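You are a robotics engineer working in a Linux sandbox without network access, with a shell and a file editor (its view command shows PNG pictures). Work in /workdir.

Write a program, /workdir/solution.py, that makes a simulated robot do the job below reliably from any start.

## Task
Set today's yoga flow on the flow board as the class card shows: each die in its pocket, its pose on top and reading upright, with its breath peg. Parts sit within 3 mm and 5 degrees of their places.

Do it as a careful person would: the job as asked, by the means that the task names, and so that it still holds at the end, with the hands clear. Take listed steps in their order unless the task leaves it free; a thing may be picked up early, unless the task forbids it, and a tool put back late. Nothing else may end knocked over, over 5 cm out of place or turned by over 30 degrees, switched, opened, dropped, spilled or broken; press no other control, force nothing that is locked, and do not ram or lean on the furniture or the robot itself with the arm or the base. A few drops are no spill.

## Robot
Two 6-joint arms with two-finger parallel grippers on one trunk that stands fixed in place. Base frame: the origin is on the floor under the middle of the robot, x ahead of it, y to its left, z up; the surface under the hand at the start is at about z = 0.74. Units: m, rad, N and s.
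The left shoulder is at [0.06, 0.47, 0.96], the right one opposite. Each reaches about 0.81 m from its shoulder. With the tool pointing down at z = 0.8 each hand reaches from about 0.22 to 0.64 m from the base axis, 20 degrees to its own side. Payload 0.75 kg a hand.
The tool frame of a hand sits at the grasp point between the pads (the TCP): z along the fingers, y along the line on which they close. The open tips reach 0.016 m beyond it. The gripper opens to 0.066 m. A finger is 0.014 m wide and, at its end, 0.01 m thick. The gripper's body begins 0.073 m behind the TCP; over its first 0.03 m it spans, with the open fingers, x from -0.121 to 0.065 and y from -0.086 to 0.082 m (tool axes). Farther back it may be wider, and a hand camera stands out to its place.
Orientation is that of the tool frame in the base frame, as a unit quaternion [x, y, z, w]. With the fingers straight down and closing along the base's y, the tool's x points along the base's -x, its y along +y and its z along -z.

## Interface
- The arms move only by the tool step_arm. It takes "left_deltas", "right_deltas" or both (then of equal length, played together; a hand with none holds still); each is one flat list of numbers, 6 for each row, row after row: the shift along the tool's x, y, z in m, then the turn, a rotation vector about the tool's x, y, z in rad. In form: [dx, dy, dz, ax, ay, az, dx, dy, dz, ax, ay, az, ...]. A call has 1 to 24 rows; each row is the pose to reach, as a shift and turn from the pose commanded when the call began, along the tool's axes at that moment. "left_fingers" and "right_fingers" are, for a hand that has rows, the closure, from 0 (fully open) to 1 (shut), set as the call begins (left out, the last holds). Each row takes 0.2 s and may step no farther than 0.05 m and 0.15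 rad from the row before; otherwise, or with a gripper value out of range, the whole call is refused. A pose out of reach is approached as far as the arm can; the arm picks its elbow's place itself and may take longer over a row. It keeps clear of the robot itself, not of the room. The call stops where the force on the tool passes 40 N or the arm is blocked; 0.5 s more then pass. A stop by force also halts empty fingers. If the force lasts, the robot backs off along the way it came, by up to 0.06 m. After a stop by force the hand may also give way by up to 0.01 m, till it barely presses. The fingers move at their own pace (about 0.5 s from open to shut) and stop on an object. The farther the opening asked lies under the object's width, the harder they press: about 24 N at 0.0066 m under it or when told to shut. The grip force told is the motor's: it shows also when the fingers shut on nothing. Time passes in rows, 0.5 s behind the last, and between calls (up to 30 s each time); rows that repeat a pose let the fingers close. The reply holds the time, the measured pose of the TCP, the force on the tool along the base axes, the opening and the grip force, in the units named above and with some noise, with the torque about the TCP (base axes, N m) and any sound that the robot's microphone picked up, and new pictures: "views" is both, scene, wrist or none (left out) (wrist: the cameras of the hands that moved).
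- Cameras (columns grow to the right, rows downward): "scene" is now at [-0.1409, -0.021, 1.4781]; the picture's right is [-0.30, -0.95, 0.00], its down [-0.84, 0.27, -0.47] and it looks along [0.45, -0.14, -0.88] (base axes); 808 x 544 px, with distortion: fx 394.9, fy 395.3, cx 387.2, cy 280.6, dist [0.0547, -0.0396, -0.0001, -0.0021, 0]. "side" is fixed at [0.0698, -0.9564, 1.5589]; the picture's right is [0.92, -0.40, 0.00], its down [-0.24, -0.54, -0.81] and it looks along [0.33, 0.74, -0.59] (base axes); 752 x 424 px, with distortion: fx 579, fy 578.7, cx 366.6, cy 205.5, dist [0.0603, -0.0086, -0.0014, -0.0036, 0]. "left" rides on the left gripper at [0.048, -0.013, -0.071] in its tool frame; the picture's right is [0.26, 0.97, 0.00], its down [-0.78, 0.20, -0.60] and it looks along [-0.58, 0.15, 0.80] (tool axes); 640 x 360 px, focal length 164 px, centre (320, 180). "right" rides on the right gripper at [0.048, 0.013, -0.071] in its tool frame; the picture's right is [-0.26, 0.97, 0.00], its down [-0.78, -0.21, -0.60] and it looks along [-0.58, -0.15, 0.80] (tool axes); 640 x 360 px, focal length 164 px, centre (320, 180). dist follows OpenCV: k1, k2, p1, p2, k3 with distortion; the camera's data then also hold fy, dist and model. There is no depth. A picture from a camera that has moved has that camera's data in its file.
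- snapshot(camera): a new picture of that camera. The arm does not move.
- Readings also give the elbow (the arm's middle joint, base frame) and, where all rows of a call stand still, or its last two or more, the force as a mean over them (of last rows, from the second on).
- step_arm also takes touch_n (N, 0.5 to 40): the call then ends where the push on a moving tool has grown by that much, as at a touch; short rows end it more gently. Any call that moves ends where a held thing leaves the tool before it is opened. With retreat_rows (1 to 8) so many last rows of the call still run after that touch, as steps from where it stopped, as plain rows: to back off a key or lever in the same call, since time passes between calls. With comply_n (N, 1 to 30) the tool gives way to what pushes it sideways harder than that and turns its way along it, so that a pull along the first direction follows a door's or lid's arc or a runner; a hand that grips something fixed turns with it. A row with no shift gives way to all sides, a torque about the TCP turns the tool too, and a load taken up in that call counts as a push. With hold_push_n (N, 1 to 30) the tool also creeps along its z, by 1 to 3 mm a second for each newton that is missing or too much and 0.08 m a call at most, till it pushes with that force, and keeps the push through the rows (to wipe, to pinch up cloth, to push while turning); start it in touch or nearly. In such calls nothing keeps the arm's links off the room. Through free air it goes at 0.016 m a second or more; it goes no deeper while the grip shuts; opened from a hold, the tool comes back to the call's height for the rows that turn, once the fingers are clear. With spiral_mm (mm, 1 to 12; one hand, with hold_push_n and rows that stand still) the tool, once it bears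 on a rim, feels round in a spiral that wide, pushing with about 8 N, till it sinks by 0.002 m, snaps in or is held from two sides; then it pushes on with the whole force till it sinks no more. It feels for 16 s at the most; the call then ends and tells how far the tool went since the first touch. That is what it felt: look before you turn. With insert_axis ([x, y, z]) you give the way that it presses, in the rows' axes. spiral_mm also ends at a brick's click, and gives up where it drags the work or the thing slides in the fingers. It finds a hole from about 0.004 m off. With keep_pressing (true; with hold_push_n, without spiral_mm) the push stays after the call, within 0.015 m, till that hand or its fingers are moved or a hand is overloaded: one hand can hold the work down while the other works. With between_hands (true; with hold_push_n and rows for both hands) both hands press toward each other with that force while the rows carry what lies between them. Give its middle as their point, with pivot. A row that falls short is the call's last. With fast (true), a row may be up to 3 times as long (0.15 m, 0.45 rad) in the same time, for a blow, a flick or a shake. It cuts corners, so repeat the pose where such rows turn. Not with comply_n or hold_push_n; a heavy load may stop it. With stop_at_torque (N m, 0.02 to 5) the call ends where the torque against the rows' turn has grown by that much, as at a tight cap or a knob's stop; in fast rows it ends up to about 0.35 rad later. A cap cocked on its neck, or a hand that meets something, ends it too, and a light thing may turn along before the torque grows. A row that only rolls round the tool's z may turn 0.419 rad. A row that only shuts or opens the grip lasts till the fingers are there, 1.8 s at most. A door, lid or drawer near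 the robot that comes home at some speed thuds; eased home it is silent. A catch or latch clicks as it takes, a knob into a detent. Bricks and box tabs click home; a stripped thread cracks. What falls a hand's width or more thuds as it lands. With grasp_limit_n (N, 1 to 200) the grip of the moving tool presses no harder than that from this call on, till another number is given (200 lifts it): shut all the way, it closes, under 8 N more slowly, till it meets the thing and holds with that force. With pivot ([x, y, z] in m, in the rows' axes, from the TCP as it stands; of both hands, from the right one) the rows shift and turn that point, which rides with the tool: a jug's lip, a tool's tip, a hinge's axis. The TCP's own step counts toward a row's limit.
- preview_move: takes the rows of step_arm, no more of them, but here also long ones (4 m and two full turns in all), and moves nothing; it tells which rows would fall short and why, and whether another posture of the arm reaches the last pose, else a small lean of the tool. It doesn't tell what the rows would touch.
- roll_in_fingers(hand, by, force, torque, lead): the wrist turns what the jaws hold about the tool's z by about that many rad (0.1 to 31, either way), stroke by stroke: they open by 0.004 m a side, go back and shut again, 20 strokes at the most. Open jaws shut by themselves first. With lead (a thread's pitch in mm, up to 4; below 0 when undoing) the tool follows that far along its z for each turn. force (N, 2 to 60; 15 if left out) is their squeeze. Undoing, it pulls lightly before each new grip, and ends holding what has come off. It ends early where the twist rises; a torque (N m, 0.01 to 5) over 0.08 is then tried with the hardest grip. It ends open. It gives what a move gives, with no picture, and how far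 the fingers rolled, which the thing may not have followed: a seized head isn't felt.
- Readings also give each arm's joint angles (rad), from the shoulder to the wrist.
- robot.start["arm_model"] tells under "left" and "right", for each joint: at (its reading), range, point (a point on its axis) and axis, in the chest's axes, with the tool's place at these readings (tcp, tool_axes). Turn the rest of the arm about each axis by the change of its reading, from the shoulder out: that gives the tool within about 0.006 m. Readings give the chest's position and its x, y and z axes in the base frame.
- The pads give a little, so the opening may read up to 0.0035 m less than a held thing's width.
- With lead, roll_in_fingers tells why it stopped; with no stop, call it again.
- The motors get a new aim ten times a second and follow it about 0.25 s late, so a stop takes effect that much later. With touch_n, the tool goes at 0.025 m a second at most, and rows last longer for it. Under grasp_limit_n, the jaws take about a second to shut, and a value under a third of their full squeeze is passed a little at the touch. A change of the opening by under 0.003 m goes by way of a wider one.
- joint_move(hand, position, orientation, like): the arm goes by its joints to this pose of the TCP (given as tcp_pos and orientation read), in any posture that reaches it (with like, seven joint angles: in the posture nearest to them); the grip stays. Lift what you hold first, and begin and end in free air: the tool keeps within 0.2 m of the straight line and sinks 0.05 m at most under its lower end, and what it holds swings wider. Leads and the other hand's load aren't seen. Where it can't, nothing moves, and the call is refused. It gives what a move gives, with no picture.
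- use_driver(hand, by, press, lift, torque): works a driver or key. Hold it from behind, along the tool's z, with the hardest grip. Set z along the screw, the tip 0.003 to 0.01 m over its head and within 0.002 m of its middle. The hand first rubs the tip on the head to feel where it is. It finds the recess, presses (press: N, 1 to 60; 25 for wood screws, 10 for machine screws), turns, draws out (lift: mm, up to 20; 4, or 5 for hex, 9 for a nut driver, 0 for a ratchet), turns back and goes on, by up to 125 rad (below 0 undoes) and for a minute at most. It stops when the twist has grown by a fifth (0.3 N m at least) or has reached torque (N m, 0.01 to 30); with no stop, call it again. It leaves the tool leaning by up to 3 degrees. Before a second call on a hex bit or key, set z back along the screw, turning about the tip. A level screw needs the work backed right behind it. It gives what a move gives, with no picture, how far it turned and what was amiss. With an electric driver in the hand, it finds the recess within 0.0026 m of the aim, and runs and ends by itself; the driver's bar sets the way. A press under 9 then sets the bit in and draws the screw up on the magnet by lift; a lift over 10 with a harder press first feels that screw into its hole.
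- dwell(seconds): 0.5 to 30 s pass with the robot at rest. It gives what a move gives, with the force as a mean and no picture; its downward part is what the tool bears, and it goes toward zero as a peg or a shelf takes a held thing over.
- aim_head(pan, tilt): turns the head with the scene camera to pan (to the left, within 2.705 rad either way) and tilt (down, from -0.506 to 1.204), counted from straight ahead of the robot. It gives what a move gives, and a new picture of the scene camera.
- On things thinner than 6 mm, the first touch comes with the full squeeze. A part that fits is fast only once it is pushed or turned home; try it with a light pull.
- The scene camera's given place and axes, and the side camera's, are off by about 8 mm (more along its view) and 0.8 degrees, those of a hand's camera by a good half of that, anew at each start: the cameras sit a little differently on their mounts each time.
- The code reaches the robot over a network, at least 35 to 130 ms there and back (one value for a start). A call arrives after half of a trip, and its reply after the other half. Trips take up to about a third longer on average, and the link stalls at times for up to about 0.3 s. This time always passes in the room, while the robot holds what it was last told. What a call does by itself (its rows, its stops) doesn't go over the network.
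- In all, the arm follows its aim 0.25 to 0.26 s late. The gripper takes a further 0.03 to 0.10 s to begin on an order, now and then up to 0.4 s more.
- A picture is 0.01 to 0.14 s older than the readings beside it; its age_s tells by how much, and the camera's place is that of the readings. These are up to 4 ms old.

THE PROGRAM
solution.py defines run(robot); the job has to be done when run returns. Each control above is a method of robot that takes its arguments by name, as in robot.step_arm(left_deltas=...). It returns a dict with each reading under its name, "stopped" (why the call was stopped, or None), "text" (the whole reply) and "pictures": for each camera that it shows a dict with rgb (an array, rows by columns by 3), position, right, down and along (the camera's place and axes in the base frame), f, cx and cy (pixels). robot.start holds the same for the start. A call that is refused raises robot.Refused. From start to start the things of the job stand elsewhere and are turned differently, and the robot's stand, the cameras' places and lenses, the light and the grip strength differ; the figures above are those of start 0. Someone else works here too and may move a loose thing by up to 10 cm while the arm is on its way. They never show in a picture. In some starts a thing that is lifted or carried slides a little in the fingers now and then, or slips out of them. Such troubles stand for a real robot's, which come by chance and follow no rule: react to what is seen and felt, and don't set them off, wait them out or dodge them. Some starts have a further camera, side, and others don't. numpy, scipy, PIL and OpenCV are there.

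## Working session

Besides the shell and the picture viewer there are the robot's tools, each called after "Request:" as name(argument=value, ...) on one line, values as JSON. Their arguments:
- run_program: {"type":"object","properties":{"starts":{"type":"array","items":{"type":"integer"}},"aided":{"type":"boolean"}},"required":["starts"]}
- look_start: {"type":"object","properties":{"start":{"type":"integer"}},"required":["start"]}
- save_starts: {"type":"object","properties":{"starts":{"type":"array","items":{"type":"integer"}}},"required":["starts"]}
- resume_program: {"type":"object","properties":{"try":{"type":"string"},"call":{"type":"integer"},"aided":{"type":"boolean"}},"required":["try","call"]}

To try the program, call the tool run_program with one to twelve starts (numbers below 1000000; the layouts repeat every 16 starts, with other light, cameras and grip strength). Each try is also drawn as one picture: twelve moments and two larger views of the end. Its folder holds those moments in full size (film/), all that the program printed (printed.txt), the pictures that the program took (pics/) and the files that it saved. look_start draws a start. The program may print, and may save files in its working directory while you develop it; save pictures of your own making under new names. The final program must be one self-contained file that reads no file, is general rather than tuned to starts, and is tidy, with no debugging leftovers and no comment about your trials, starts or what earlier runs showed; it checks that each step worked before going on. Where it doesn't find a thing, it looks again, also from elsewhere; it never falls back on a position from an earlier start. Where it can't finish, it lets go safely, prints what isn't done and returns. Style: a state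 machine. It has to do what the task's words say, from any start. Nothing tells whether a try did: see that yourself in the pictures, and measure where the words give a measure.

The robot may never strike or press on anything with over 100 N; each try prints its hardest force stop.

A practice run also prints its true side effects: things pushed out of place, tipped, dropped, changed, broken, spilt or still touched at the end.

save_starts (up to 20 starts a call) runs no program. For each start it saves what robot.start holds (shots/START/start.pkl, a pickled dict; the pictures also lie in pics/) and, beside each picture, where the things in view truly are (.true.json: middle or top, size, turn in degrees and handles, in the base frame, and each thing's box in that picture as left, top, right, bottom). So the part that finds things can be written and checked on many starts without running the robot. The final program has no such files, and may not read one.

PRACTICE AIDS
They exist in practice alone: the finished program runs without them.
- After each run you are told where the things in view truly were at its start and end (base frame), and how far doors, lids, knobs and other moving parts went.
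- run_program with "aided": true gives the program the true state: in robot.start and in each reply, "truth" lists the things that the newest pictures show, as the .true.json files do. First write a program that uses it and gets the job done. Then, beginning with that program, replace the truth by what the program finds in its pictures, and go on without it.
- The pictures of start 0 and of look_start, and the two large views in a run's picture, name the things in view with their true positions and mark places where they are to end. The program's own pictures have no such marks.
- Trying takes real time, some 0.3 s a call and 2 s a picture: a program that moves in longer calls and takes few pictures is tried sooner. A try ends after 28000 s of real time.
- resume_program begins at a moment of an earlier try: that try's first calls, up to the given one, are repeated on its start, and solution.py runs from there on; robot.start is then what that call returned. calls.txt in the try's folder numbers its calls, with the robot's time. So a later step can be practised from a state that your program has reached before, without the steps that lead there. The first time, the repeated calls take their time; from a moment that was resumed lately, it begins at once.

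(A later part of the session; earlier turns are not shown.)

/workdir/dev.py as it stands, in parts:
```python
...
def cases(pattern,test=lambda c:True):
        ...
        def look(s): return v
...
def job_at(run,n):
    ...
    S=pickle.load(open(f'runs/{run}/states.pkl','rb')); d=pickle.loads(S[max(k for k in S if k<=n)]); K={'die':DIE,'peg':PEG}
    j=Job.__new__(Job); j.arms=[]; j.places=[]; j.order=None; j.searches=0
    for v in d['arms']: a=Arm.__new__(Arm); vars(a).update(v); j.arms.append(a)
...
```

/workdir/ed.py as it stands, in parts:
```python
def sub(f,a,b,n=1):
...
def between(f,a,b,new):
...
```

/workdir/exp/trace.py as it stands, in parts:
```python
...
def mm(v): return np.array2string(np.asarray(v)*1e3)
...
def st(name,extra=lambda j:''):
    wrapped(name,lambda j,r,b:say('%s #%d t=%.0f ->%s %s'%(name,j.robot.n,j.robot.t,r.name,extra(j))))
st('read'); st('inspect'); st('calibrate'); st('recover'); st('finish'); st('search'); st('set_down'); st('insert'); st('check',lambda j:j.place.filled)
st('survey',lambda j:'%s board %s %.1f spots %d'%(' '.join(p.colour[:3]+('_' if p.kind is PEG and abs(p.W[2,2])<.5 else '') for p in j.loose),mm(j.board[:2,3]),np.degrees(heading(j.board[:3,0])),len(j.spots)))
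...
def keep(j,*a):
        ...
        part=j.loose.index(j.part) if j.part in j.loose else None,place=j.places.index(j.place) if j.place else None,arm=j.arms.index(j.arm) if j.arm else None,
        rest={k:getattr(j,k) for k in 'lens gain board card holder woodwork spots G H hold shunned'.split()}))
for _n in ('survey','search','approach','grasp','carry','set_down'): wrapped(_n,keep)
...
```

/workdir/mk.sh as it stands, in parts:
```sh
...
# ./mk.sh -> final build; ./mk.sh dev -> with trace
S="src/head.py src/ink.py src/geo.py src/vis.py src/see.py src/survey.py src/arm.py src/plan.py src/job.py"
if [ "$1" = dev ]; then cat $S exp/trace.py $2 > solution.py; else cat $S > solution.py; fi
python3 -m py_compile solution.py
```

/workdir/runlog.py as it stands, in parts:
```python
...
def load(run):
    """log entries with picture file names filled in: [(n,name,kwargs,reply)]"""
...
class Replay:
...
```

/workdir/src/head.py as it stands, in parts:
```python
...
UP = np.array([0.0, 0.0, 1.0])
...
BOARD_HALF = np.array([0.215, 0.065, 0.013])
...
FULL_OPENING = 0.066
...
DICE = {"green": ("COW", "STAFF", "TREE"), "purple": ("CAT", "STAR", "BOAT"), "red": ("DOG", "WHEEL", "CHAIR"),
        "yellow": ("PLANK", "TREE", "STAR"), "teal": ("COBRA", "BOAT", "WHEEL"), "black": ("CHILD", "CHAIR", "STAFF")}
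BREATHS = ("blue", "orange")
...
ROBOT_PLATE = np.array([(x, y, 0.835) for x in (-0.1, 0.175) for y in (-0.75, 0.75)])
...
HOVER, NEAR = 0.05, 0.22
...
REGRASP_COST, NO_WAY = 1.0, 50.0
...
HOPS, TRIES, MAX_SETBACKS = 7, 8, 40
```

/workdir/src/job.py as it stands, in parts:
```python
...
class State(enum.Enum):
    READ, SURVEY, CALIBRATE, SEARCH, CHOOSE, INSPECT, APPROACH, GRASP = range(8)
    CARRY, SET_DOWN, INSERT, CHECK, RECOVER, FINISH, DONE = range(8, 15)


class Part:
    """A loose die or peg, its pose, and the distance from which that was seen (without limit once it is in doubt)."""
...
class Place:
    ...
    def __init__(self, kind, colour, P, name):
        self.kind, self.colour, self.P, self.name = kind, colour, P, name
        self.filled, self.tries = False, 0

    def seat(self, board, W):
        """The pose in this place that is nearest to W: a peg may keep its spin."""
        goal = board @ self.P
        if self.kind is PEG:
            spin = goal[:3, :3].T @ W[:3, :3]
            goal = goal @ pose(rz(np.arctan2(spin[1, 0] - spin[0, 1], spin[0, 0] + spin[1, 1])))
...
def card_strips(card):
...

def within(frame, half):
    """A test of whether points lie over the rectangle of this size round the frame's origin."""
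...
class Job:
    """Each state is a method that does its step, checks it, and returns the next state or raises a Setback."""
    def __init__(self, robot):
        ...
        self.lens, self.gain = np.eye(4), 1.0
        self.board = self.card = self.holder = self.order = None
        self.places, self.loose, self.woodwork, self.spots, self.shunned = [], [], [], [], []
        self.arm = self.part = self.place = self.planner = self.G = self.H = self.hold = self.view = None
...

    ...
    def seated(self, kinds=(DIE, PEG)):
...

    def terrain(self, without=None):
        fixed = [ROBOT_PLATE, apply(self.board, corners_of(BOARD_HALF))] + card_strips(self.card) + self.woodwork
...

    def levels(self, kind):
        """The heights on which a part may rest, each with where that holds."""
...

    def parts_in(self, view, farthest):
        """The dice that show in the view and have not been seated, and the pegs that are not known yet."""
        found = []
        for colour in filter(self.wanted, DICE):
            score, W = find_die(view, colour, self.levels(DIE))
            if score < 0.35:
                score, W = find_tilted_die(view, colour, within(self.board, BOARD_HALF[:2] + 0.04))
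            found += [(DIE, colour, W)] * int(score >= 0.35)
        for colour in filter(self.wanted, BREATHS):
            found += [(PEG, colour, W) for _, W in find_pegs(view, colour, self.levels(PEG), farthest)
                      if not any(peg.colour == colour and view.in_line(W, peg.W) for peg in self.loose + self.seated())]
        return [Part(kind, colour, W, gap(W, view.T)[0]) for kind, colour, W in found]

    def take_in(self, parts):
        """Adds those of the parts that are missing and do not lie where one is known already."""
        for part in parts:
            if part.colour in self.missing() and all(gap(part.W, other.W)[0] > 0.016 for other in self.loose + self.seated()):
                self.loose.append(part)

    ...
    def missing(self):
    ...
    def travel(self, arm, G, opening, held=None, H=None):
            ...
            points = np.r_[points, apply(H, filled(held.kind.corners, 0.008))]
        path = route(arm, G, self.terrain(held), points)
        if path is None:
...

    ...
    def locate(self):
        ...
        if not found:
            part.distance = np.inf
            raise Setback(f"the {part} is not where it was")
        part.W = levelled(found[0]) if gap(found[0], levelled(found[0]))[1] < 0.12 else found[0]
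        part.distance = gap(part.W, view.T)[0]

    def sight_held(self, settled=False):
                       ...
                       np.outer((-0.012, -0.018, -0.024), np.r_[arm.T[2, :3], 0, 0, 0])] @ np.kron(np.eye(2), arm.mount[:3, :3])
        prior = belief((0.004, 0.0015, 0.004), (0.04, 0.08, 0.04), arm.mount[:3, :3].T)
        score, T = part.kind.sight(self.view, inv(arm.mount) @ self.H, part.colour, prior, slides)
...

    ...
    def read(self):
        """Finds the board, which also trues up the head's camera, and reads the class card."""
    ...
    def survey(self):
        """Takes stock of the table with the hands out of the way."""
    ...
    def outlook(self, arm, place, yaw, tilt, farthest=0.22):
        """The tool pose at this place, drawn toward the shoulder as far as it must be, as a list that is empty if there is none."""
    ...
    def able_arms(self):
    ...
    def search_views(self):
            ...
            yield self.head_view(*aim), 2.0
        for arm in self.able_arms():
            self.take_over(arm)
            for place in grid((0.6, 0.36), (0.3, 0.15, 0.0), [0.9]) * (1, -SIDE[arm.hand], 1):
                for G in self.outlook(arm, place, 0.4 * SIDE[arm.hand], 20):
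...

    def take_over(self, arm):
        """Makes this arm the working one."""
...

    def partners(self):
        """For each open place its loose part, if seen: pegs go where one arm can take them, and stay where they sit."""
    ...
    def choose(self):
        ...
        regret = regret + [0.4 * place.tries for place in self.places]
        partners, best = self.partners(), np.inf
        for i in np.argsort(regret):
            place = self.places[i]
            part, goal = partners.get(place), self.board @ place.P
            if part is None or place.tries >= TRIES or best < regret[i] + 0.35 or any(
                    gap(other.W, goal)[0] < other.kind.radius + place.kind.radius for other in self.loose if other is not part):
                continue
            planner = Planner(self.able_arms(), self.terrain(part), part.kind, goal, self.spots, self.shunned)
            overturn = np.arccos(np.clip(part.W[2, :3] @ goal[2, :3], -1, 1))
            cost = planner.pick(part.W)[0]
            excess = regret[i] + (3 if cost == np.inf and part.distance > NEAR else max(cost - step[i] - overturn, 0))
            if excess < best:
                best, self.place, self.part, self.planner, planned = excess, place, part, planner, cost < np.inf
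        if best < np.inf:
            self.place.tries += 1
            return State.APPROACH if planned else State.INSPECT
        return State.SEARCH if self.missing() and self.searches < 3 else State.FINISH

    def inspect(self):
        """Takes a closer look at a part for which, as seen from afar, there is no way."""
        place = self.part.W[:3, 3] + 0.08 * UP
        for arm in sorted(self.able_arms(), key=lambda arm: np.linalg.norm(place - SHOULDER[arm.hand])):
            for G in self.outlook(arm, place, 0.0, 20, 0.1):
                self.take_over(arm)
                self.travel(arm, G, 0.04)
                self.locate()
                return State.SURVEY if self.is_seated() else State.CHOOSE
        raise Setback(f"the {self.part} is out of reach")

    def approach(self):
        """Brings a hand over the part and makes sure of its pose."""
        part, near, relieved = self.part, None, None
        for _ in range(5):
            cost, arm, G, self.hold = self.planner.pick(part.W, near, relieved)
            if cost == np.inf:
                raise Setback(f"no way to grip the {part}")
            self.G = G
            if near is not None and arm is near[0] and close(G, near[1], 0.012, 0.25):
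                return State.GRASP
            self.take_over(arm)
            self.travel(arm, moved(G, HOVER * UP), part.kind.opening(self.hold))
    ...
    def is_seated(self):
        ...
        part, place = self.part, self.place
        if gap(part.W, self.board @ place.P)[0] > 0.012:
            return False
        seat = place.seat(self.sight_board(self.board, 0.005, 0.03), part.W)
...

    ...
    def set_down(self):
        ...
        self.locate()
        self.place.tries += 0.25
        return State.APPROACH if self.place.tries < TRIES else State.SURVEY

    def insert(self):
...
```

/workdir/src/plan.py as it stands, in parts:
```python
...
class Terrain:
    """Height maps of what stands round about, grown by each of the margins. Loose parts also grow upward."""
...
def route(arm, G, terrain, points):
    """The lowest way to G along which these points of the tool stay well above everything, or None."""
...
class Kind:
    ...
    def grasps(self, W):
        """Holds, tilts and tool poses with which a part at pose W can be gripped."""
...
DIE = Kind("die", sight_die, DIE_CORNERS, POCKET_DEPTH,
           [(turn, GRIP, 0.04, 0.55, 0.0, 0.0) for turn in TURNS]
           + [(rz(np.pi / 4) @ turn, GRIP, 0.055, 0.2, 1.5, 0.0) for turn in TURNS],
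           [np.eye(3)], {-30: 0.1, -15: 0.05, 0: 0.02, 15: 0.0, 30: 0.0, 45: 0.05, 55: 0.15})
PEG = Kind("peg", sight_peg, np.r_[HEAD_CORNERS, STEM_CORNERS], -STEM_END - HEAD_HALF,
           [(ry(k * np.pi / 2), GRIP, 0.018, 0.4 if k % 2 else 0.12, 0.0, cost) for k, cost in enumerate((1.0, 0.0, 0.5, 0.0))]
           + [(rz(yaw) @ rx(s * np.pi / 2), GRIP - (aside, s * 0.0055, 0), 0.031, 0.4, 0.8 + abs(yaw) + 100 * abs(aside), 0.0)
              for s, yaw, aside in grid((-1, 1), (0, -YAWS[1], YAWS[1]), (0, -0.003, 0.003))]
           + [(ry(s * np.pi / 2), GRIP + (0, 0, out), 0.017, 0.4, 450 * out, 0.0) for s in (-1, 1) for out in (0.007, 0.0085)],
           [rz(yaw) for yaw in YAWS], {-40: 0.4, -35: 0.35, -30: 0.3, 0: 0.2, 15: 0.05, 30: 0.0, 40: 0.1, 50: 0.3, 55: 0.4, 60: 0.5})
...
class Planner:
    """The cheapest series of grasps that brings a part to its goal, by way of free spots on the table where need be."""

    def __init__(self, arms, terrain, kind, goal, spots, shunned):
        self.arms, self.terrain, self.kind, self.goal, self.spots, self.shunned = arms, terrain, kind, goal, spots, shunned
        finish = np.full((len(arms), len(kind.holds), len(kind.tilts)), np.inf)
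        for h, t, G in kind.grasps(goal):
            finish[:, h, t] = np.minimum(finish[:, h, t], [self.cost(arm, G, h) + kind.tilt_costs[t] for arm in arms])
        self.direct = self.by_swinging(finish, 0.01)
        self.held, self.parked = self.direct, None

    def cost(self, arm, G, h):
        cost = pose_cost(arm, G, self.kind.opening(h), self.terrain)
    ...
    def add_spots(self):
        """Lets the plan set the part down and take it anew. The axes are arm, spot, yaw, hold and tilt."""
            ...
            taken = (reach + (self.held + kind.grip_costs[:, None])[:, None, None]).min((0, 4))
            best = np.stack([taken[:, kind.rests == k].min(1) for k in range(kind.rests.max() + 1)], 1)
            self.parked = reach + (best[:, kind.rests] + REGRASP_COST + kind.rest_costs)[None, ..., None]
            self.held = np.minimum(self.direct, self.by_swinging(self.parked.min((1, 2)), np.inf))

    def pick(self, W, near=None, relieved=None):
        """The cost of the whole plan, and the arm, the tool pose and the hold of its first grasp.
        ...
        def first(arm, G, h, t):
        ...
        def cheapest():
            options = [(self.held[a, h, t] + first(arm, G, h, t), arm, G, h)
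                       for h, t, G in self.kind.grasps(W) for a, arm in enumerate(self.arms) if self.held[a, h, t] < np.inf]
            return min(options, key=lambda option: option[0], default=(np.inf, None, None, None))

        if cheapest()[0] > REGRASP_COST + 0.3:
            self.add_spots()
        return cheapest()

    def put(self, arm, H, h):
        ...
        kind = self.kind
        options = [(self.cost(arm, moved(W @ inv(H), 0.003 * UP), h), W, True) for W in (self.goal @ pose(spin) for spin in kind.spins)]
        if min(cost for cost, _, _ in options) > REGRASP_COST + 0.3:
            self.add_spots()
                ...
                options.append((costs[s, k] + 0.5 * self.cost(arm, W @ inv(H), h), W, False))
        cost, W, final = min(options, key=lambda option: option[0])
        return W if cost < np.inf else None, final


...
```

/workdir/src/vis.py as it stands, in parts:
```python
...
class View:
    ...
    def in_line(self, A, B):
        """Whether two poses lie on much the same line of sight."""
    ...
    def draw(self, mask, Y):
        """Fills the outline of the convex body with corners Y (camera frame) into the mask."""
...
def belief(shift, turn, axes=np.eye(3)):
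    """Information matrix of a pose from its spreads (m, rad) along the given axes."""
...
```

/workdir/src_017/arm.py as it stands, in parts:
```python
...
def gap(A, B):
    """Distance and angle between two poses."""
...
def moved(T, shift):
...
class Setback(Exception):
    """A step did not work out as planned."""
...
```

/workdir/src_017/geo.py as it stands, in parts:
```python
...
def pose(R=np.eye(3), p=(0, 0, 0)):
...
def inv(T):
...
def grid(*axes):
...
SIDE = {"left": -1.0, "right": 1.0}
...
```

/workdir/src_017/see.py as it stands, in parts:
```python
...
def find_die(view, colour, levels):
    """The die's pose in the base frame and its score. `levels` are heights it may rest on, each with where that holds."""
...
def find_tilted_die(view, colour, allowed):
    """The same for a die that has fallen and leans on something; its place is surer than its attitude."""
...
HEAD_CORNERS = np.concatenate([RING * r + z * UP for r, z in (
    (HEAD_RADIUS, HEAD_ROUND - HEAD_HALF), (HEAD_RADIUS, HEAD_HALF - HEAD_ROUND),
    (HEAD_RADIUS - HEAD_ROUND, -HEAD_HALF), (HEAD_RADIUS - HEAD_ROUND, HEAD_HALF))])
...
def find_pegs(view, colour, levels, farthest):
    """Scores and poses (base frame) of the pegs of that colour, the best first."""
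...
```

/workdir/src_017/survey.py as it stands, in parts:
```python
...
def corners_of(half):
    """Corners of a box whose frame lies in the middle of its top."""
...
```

```bash
cd /workdir && python3 - <<'E'
from ed import *
J='src/job.py'; P='src/plan.py'
# tilt of a held part while inserting
sub(J,'belief((0.004, 0.0015, 0.004), (0.04, 0.08, 0.04), arm.mount[:3, :3].T)','belief((0.004, 0.0015, 0.004), (0.04, 0.25 if settled else 0.08, 0.04), arm.mount[:3, :3].T)')
# planner: no goal, revision
sub(P,'''    """The cheapest series of grasps that brings a part to its goal, by way of free spots on the table where need be."""
''','''    """The cheapest series of grasps that brings a part to its goal, by way of free spots on the table where need be.

    Without a goal, any free spot will do."""
''')
sub(P,'for h, t, G in kind.grasps(goal):','for h, t, G in [] if goal is None else kind.grasps(goal):')
sub(P,'''        self.held, self.parked = self.direct, None

    def cost''','''        self.held, self.parked, self.picked = self.direct, None, None

    def revise(self):
        """The part had to be set down; if the plan had it go straight to its goal, that grasp is trusted less."""
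        if self.direct[self.picked] <= self.held[self.picked]:
            self.direct[self.picked] += 1.5
            self.held, self.parked = self.direct, None

    def cost''')
sub(P,'''            best = np.stack([taken[:, kind.rests == k].min(1) for k in range(kind.rests.max() + 1)], 1)
''','''            best = np.stack([taken[:, kind.rests == k].min(1) for k in range(kind.rests.max() + 1)], 1)
            best = np.minimum(best, REGRASP_COST) if self.goal is None else best
''')
sub(P,'''            options = [(self.held[a, h, t] + first(arm, G, h, t), arm, G, h)
                       for h, t, G in self.kind.grasps(W) for a, arm in enumerate(self.arms) if self.held[a, h, t] < np.inf]
            return min(options, key=lambda option: option[0], default=(np.inf, None, None, None))

        if cheapest()[0] > REGRASP_COST + 0.3:
            self.add_spots()
        return cheapest()
''','''            options = [(self.held[a, h, t] + first(arm, G, h, t), arm, G, h, (a, h, t))
                       for h, t, G in self.kind.grasps(W) for a, arm in enumerate(self.arms) if self.held[a, h, t] < np.inf]
            return min(options, key=lambda option: option[0], default=(np.inf, None, None, None, None))

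        if cheapest()[0] > REGRASP_COST + 0.3:
            self.add_spots()
        *grasp, self.picked = cheapest()
        return grasp
''')
sub(P,'''        options = [(self.cost(arm, moved(W @ inv(H), 0.003 * UP), h), W, True) for W in (self.goal @ pose(spin) for spin in kind.spins)]
''','''        goals = [] if self.goal is None else [self.goal @ pose(spin) for spin in kind.spins]
        options = [(np.inf, None, False)] + [(self.cost(arm, moved(W @ inv(H), 0.003 * UP), h), W, True) for W in goals]
''')
sub(P,'''        cost, W, final = min(options, key=lambda option: option[0])
        return W if cost < np.inf else None, final
''','''        return min(options, key=lambda option: option[0])[1:]
''')
# job
sub(J,'''    READ, SURVEY, CALIBRATE, SEARCH, CHOOSE, INSPECT, APPROACH, GRASP = range(8)
    CARRY, SET_DOWN, INSERT, CHECK, RECOVER, FINISH, DONE = range(8, 15)''','''    READ, SURVEY, CALIBRATE, SEARCH, CHOOSE, INSPECT, UNBLOCK, APPROACH = range(8)
    GRASP, CARRY, SET_DOWN, INSERT, CHECK, RECOVER, FINISH, DONE = range(8, 16)''')
sub(J,'''        self.filled, self.tries = False, 0

''','''        self.filled, self.tries = False, 0

    @property
    def open(self):
        return not self.filled and self.tries < TRIES

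''')
sub(J,'self.board = self.card = self.holder = self.order = None','self.board = self.card = self.holder = self.order = self.urgent = None')
sub(J,'self.places, self.loose, self.woodwork, self.spots, self.shunned = [], [], [], [], []','self.places, self.loose, self.woodwork, self.spots, self.shunned, self.refuted = [], [], [], [], [], []')
between(J,'    def terrain(self, without=None):','    def levels','''    def terrain(self, *without):
        fixed = [ROBOT_PLATE, apply(self.board, corners_of(BOARD_HALF))] + card_strips(self.card) + self.woodwork
        parts = [part for part in self.loose + self.seated() if not any(np.array_equal(part.W, gone.W) for gone in without)]
        return Terrain(fixed, [part.corners for part in parts])

    def plan(self, part, place, *without):
        """A planner that brings the part to this place, or with none to a free spot, as if those other parts were gone."""
        goal = None if place is None else self.board @ place.P
        return Planner(self.able_arms(), self.terrain(part, *without), part.kind, goal, self.spots, self.shunned)

''')
sub(J,'path = route(arm, G, self.terrain(held), points)','path = route(arm, G, self.terrain() if held is None else self.terrain(held), points)')
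between(J,'    def parts_in(self','    def take_in','''    def parts_in(self, view, farthest):
        """The dice that show in the view and have not been seated, and the pegs that are not known yet."""
        found, known = [], self.loose + self.seated()
        for colour in filter(self.wanted, DICE):
            score, W = find_die(view, colour, self.levels(DIE))
            if score < 0.35:
                score, W = find_tilted_die(view, colour, within(self.board, BOARD_HALF[:2] + 0.04))
            found += [(DIE, colour, W)] * int(score >= 0.35)
        for peg in (part for part in known if part.kind is PEG):
            view.draw(view.blocked, apply(inv(view.T) @ peg.W, 1.3 * HEAD_CORNERS))
        for colour in filter(self.wanted, BREATHS):
            found += [(PEG, colour, W) for _, W in find_pegs(view, colour, self.levels(PEG), farthest)
                      if not any(peg.colour == colour and view.in_line(W, peg.W) for peg in known)]
        return [Part(kind, colour, W, gap(W, view.T)[0]) for kind, colour, W in found
                if farthest < 1 or sum(other == colour and gap(W, place)[0] < 0.02 for other, place in self.refuted) < 2]

''')
sub(J,'''            part.distance = np.inf
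            raise Setback(f"the {part} is not where it was")''','''            part.distance = np.inf
            self.refuted.append((part.colour, part.W))
            raise Setback(f"the {part} is not where it was")''')
between(J,'        for arm in self.able_arms():\n            self.take_over(arm)\n            for place in grid','    def take_over','''        ahead = self.board[:3, 1] * np.sign(self.board[0, 1])
        behind = [(apply(self.board, (u, 0, 0.075)) + 0.085 * ahead, 0.0, 35) for u in (-0.16, -0.05, 0.05, 0.16)]
        for arm in self.able_arms():
            self.take_over(arm)
            above = [(place, 0.4 * SIDE[arm.hand], 20) for place in grid((0.6, 0.36), (0.3, 0.15, 0.0), [0.9]) * (1, -SIDE[arm.hand], 1)]
            for place, yaw, tilt in [look for look in behind if look[0][1] * SIDE[arm.hand] < 0.05] + above:
                for G in self.outlook(arm, place, yaw, tilt):
                    self.travel(arm, G, FULL_OPENING)
                    yield arm.look(), 2 * NEAR

''')
sub(J,'apply(self.board, (u, 0, 0.075))','apply(self.board, np.array([u, 0, 0.075]))')
between(J,'        partners, best = self.partners(), np.inf','    def inspect','''        partners, best = self.partners(), np.inf
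        hurried = self.urgent in partners and self.urgent.open
        on_board = within(self.board, BOARD_HALF[:2] + 0.03)
        for i in np.argsort(regret):
            place = self.places[i]
            part, goal = partners.get(place), self.board @ place.P
            if part is None or not place.open or (hurried and place is not self.urgent) or self.squatters(place, part):
                continue
            ease = 5.0 * on_board(part.W[:3, 3])
            if best > regret[i] + 0.35 - ease:
                planner = self.plan(part, place)
                cost = planner.pick(part.W)[0]
                overturn = np.arccos(np.clip(part.W[2, :3] @ goal[2, :3], -1, 1))
                excess = regret[i] + (3 if cost == np.inf and part.distance > NEAR else max(cost - step[i] - overturn - ease, -0.1 * ease))
                if excess < best:
                    best, self.place, self.part, self.planner, planned = excess, place, part, planner, cost < np.inf
        if best < NO_WAY / 2 or (best < np.inf and hurried):
            self.place.tries += 1
            return State.APPROACH if planned else State.INSPECT
        if self.missing() and self.searches < 3:
            return State.SEARCH
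        waiting = [place for place in (self.places[i] for i in np.argsort(regret)) if place in partners and place.open]
        self.urgent = self.urgent if hurried else next(iter(waiting), None)
        return State.UNBLOCK if hurried else State.CHOOSE if waiting else State.FINISH

    def squatters(self, place, part):
        """The other loose parts that lie in this place."""
        return [other for other in self.loose
                if other is not part and gap(other.W, self.board @ place.P)[0] < other.kind.radius + place.kind.radius]

    def unblock(self):
        """Has a part that bars the way to the urgent place or to its part taken to a free spot, even one that is seated."""
        place = self.place = self.urgent
        part, goal = self.partners()[place], self.board @ place.P
        others = [other for other in self.loose + self.seated() if other is not part]
        blockers = sorted(others, key=lambda other: min(gap(other.W, part.W)[0], gap(other.W, goal)[0]))[:7]
        least = self.plan(part, place, *blockers).pick(part.W)[0]
        for other in blockers[::-1] if least < np.inf else []:
            fewer = [blocker for blocker in blockers if blocker is not other]
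            if self.plan(part, place, *fewer).pick(part.W)[0] < least + 2.5:
                blockers = fewer
        for self.part in self.squatters(place, part) + blockers if least < np.inf else []:
            self.planner = self.plan(self.part, None)
            if self.planner.pick(self.part.W)[0] < np.inf:
                for seat in self.places:
                    if seat.filled and np.array_equal(self.board @ seat.P, self.part.W):
                        seat.filled, seat.tries = False, min(seat.tries, TRIES / 2)
                        self.loose.append(self.part)
                place.tries += 0.5
                return State.APPROACH
        print(f"There is no way to bring the {part} to {place.name}.")
        place.tries = TRIES
        return State.CHOOSE

''')
sub(J,'if gap(part.W, self.board @ place.P)[0] > 0.012:\n            return False','if part.colour != place.colour or gap(part.W, self.board @ place.P)[0] > 0.012:\n            return False')
sub(J,'''        self.place.tries += 0.25
        return State.APPROACH if self.place.tries < TRIES else State.SURVEY''','''        self.place.tries += 0.25
        self.planner.revise()
        return State.APPROACH if self.place.open and self.planner.goal is not None else State.SURVEY''')
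sub('exp/trace.py',"st('inspect');","st('inspect'); st('unblock',lambda j:'=========== %s %s at %s'%(j.place.name,j.part.colour,mm(j.part.W[:3,3])));")
sub('exp/trace.py','hold shunned','hold shunned refuted')
sub('dev.py','j.order=None; j.searches=0','j.order=j.urgent=None; j.searches=0')
E
./mk.sh dev && cat > t78.py <<'E'
from dev import *
from runlog import Replay
R=Replay('019_start100'); L=R.L; j=Job(R); j.arms[0].swing=j.arms[1].swing=lambda G:None; R.i=3; j.read(); j.park=lambda a:None
C=[c for c in pickle.load(open('runs/019_start100/cases.pkl','rb')) if c['n']==286][0]
j.board=C['board']
for p,f in zip(j.places,C['filled']): p.filled=f
R.i=[i for i,e in enumerate(L) if e[0]==291][0]; j.survey(); print([(str(p),p.W[:3,3]*1e3,p.W[:3,2]) for p in j.loose])
E
python3 t78.py; python3 t68.py '019_*' 1
```

```text
[('green die', array([ 390.7,   45.7,  759.9]), array([-0.9, -0.5,  0. ])), ('purple die', array([ 376. ,  357.8,  759.8]), array([ 0., -0.,  1.])), ('blue peg', array([ 508.3, -137.1,  760.9]), array([-0.,  0.,  1.]))]
019_start100 15:
   #291 MISS:blue b[ 695  250  749] t90
019_start103 13:
019_start104 14:
   #313 att180
019_start105 15:
   #109 att90
   #192 att90
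019_start106 14:
019_start107 16:
019_start109 13:
   #116 att0
   #170 att0
019_start111 14:
019_start116 17:
   #368 att90
019_start117 13:
019_start118 13:
019_start96 13:
```

```bash
cd /workdir && ls && wc -l src/*.py && cat mk.sh
```

```text
__pycache__
dev.py
ed.py
exp
mk.sh
mont.py
moved.py
old
pics
pics.py
runlog.py
runs
shots
sim.py
solution.py
src
src_014
src_015
src_017
start0
state.py
stats.py
t60.py
t61.py
t62.py
t63.py
t64.py
t65.py
t66.py
t67.py
t68.py
t70.py
t71.py
t72.py
t73.py
t74.py
t75.py
t76.py
t77.py
t78.py
v
   147 src/arm.py
   105 src/geo.py
    56 src/head.py
    29 src/ink.py
   618 src/job.py
    45 src/kin.py
   289 src/plan.py
   373 src/see.py
   128 src/survey.py
   334 src/vis.py
    16 src/vis0.py
  2140 total
#!/bin/bash
# ./mk.sh -> final build; ./mk.sh dev -> with trace
S="src/head.py src/ink.py src/geo.py src/vis.py src/see.py src/survey.py src/arm.py src/plan.py src/job.py"
if [ "$1" = dev ]; then cat $S exp/trace.py $2 > solution.py; else cat $S > solution.py; fi
python3 -m py_compile solution.py
```

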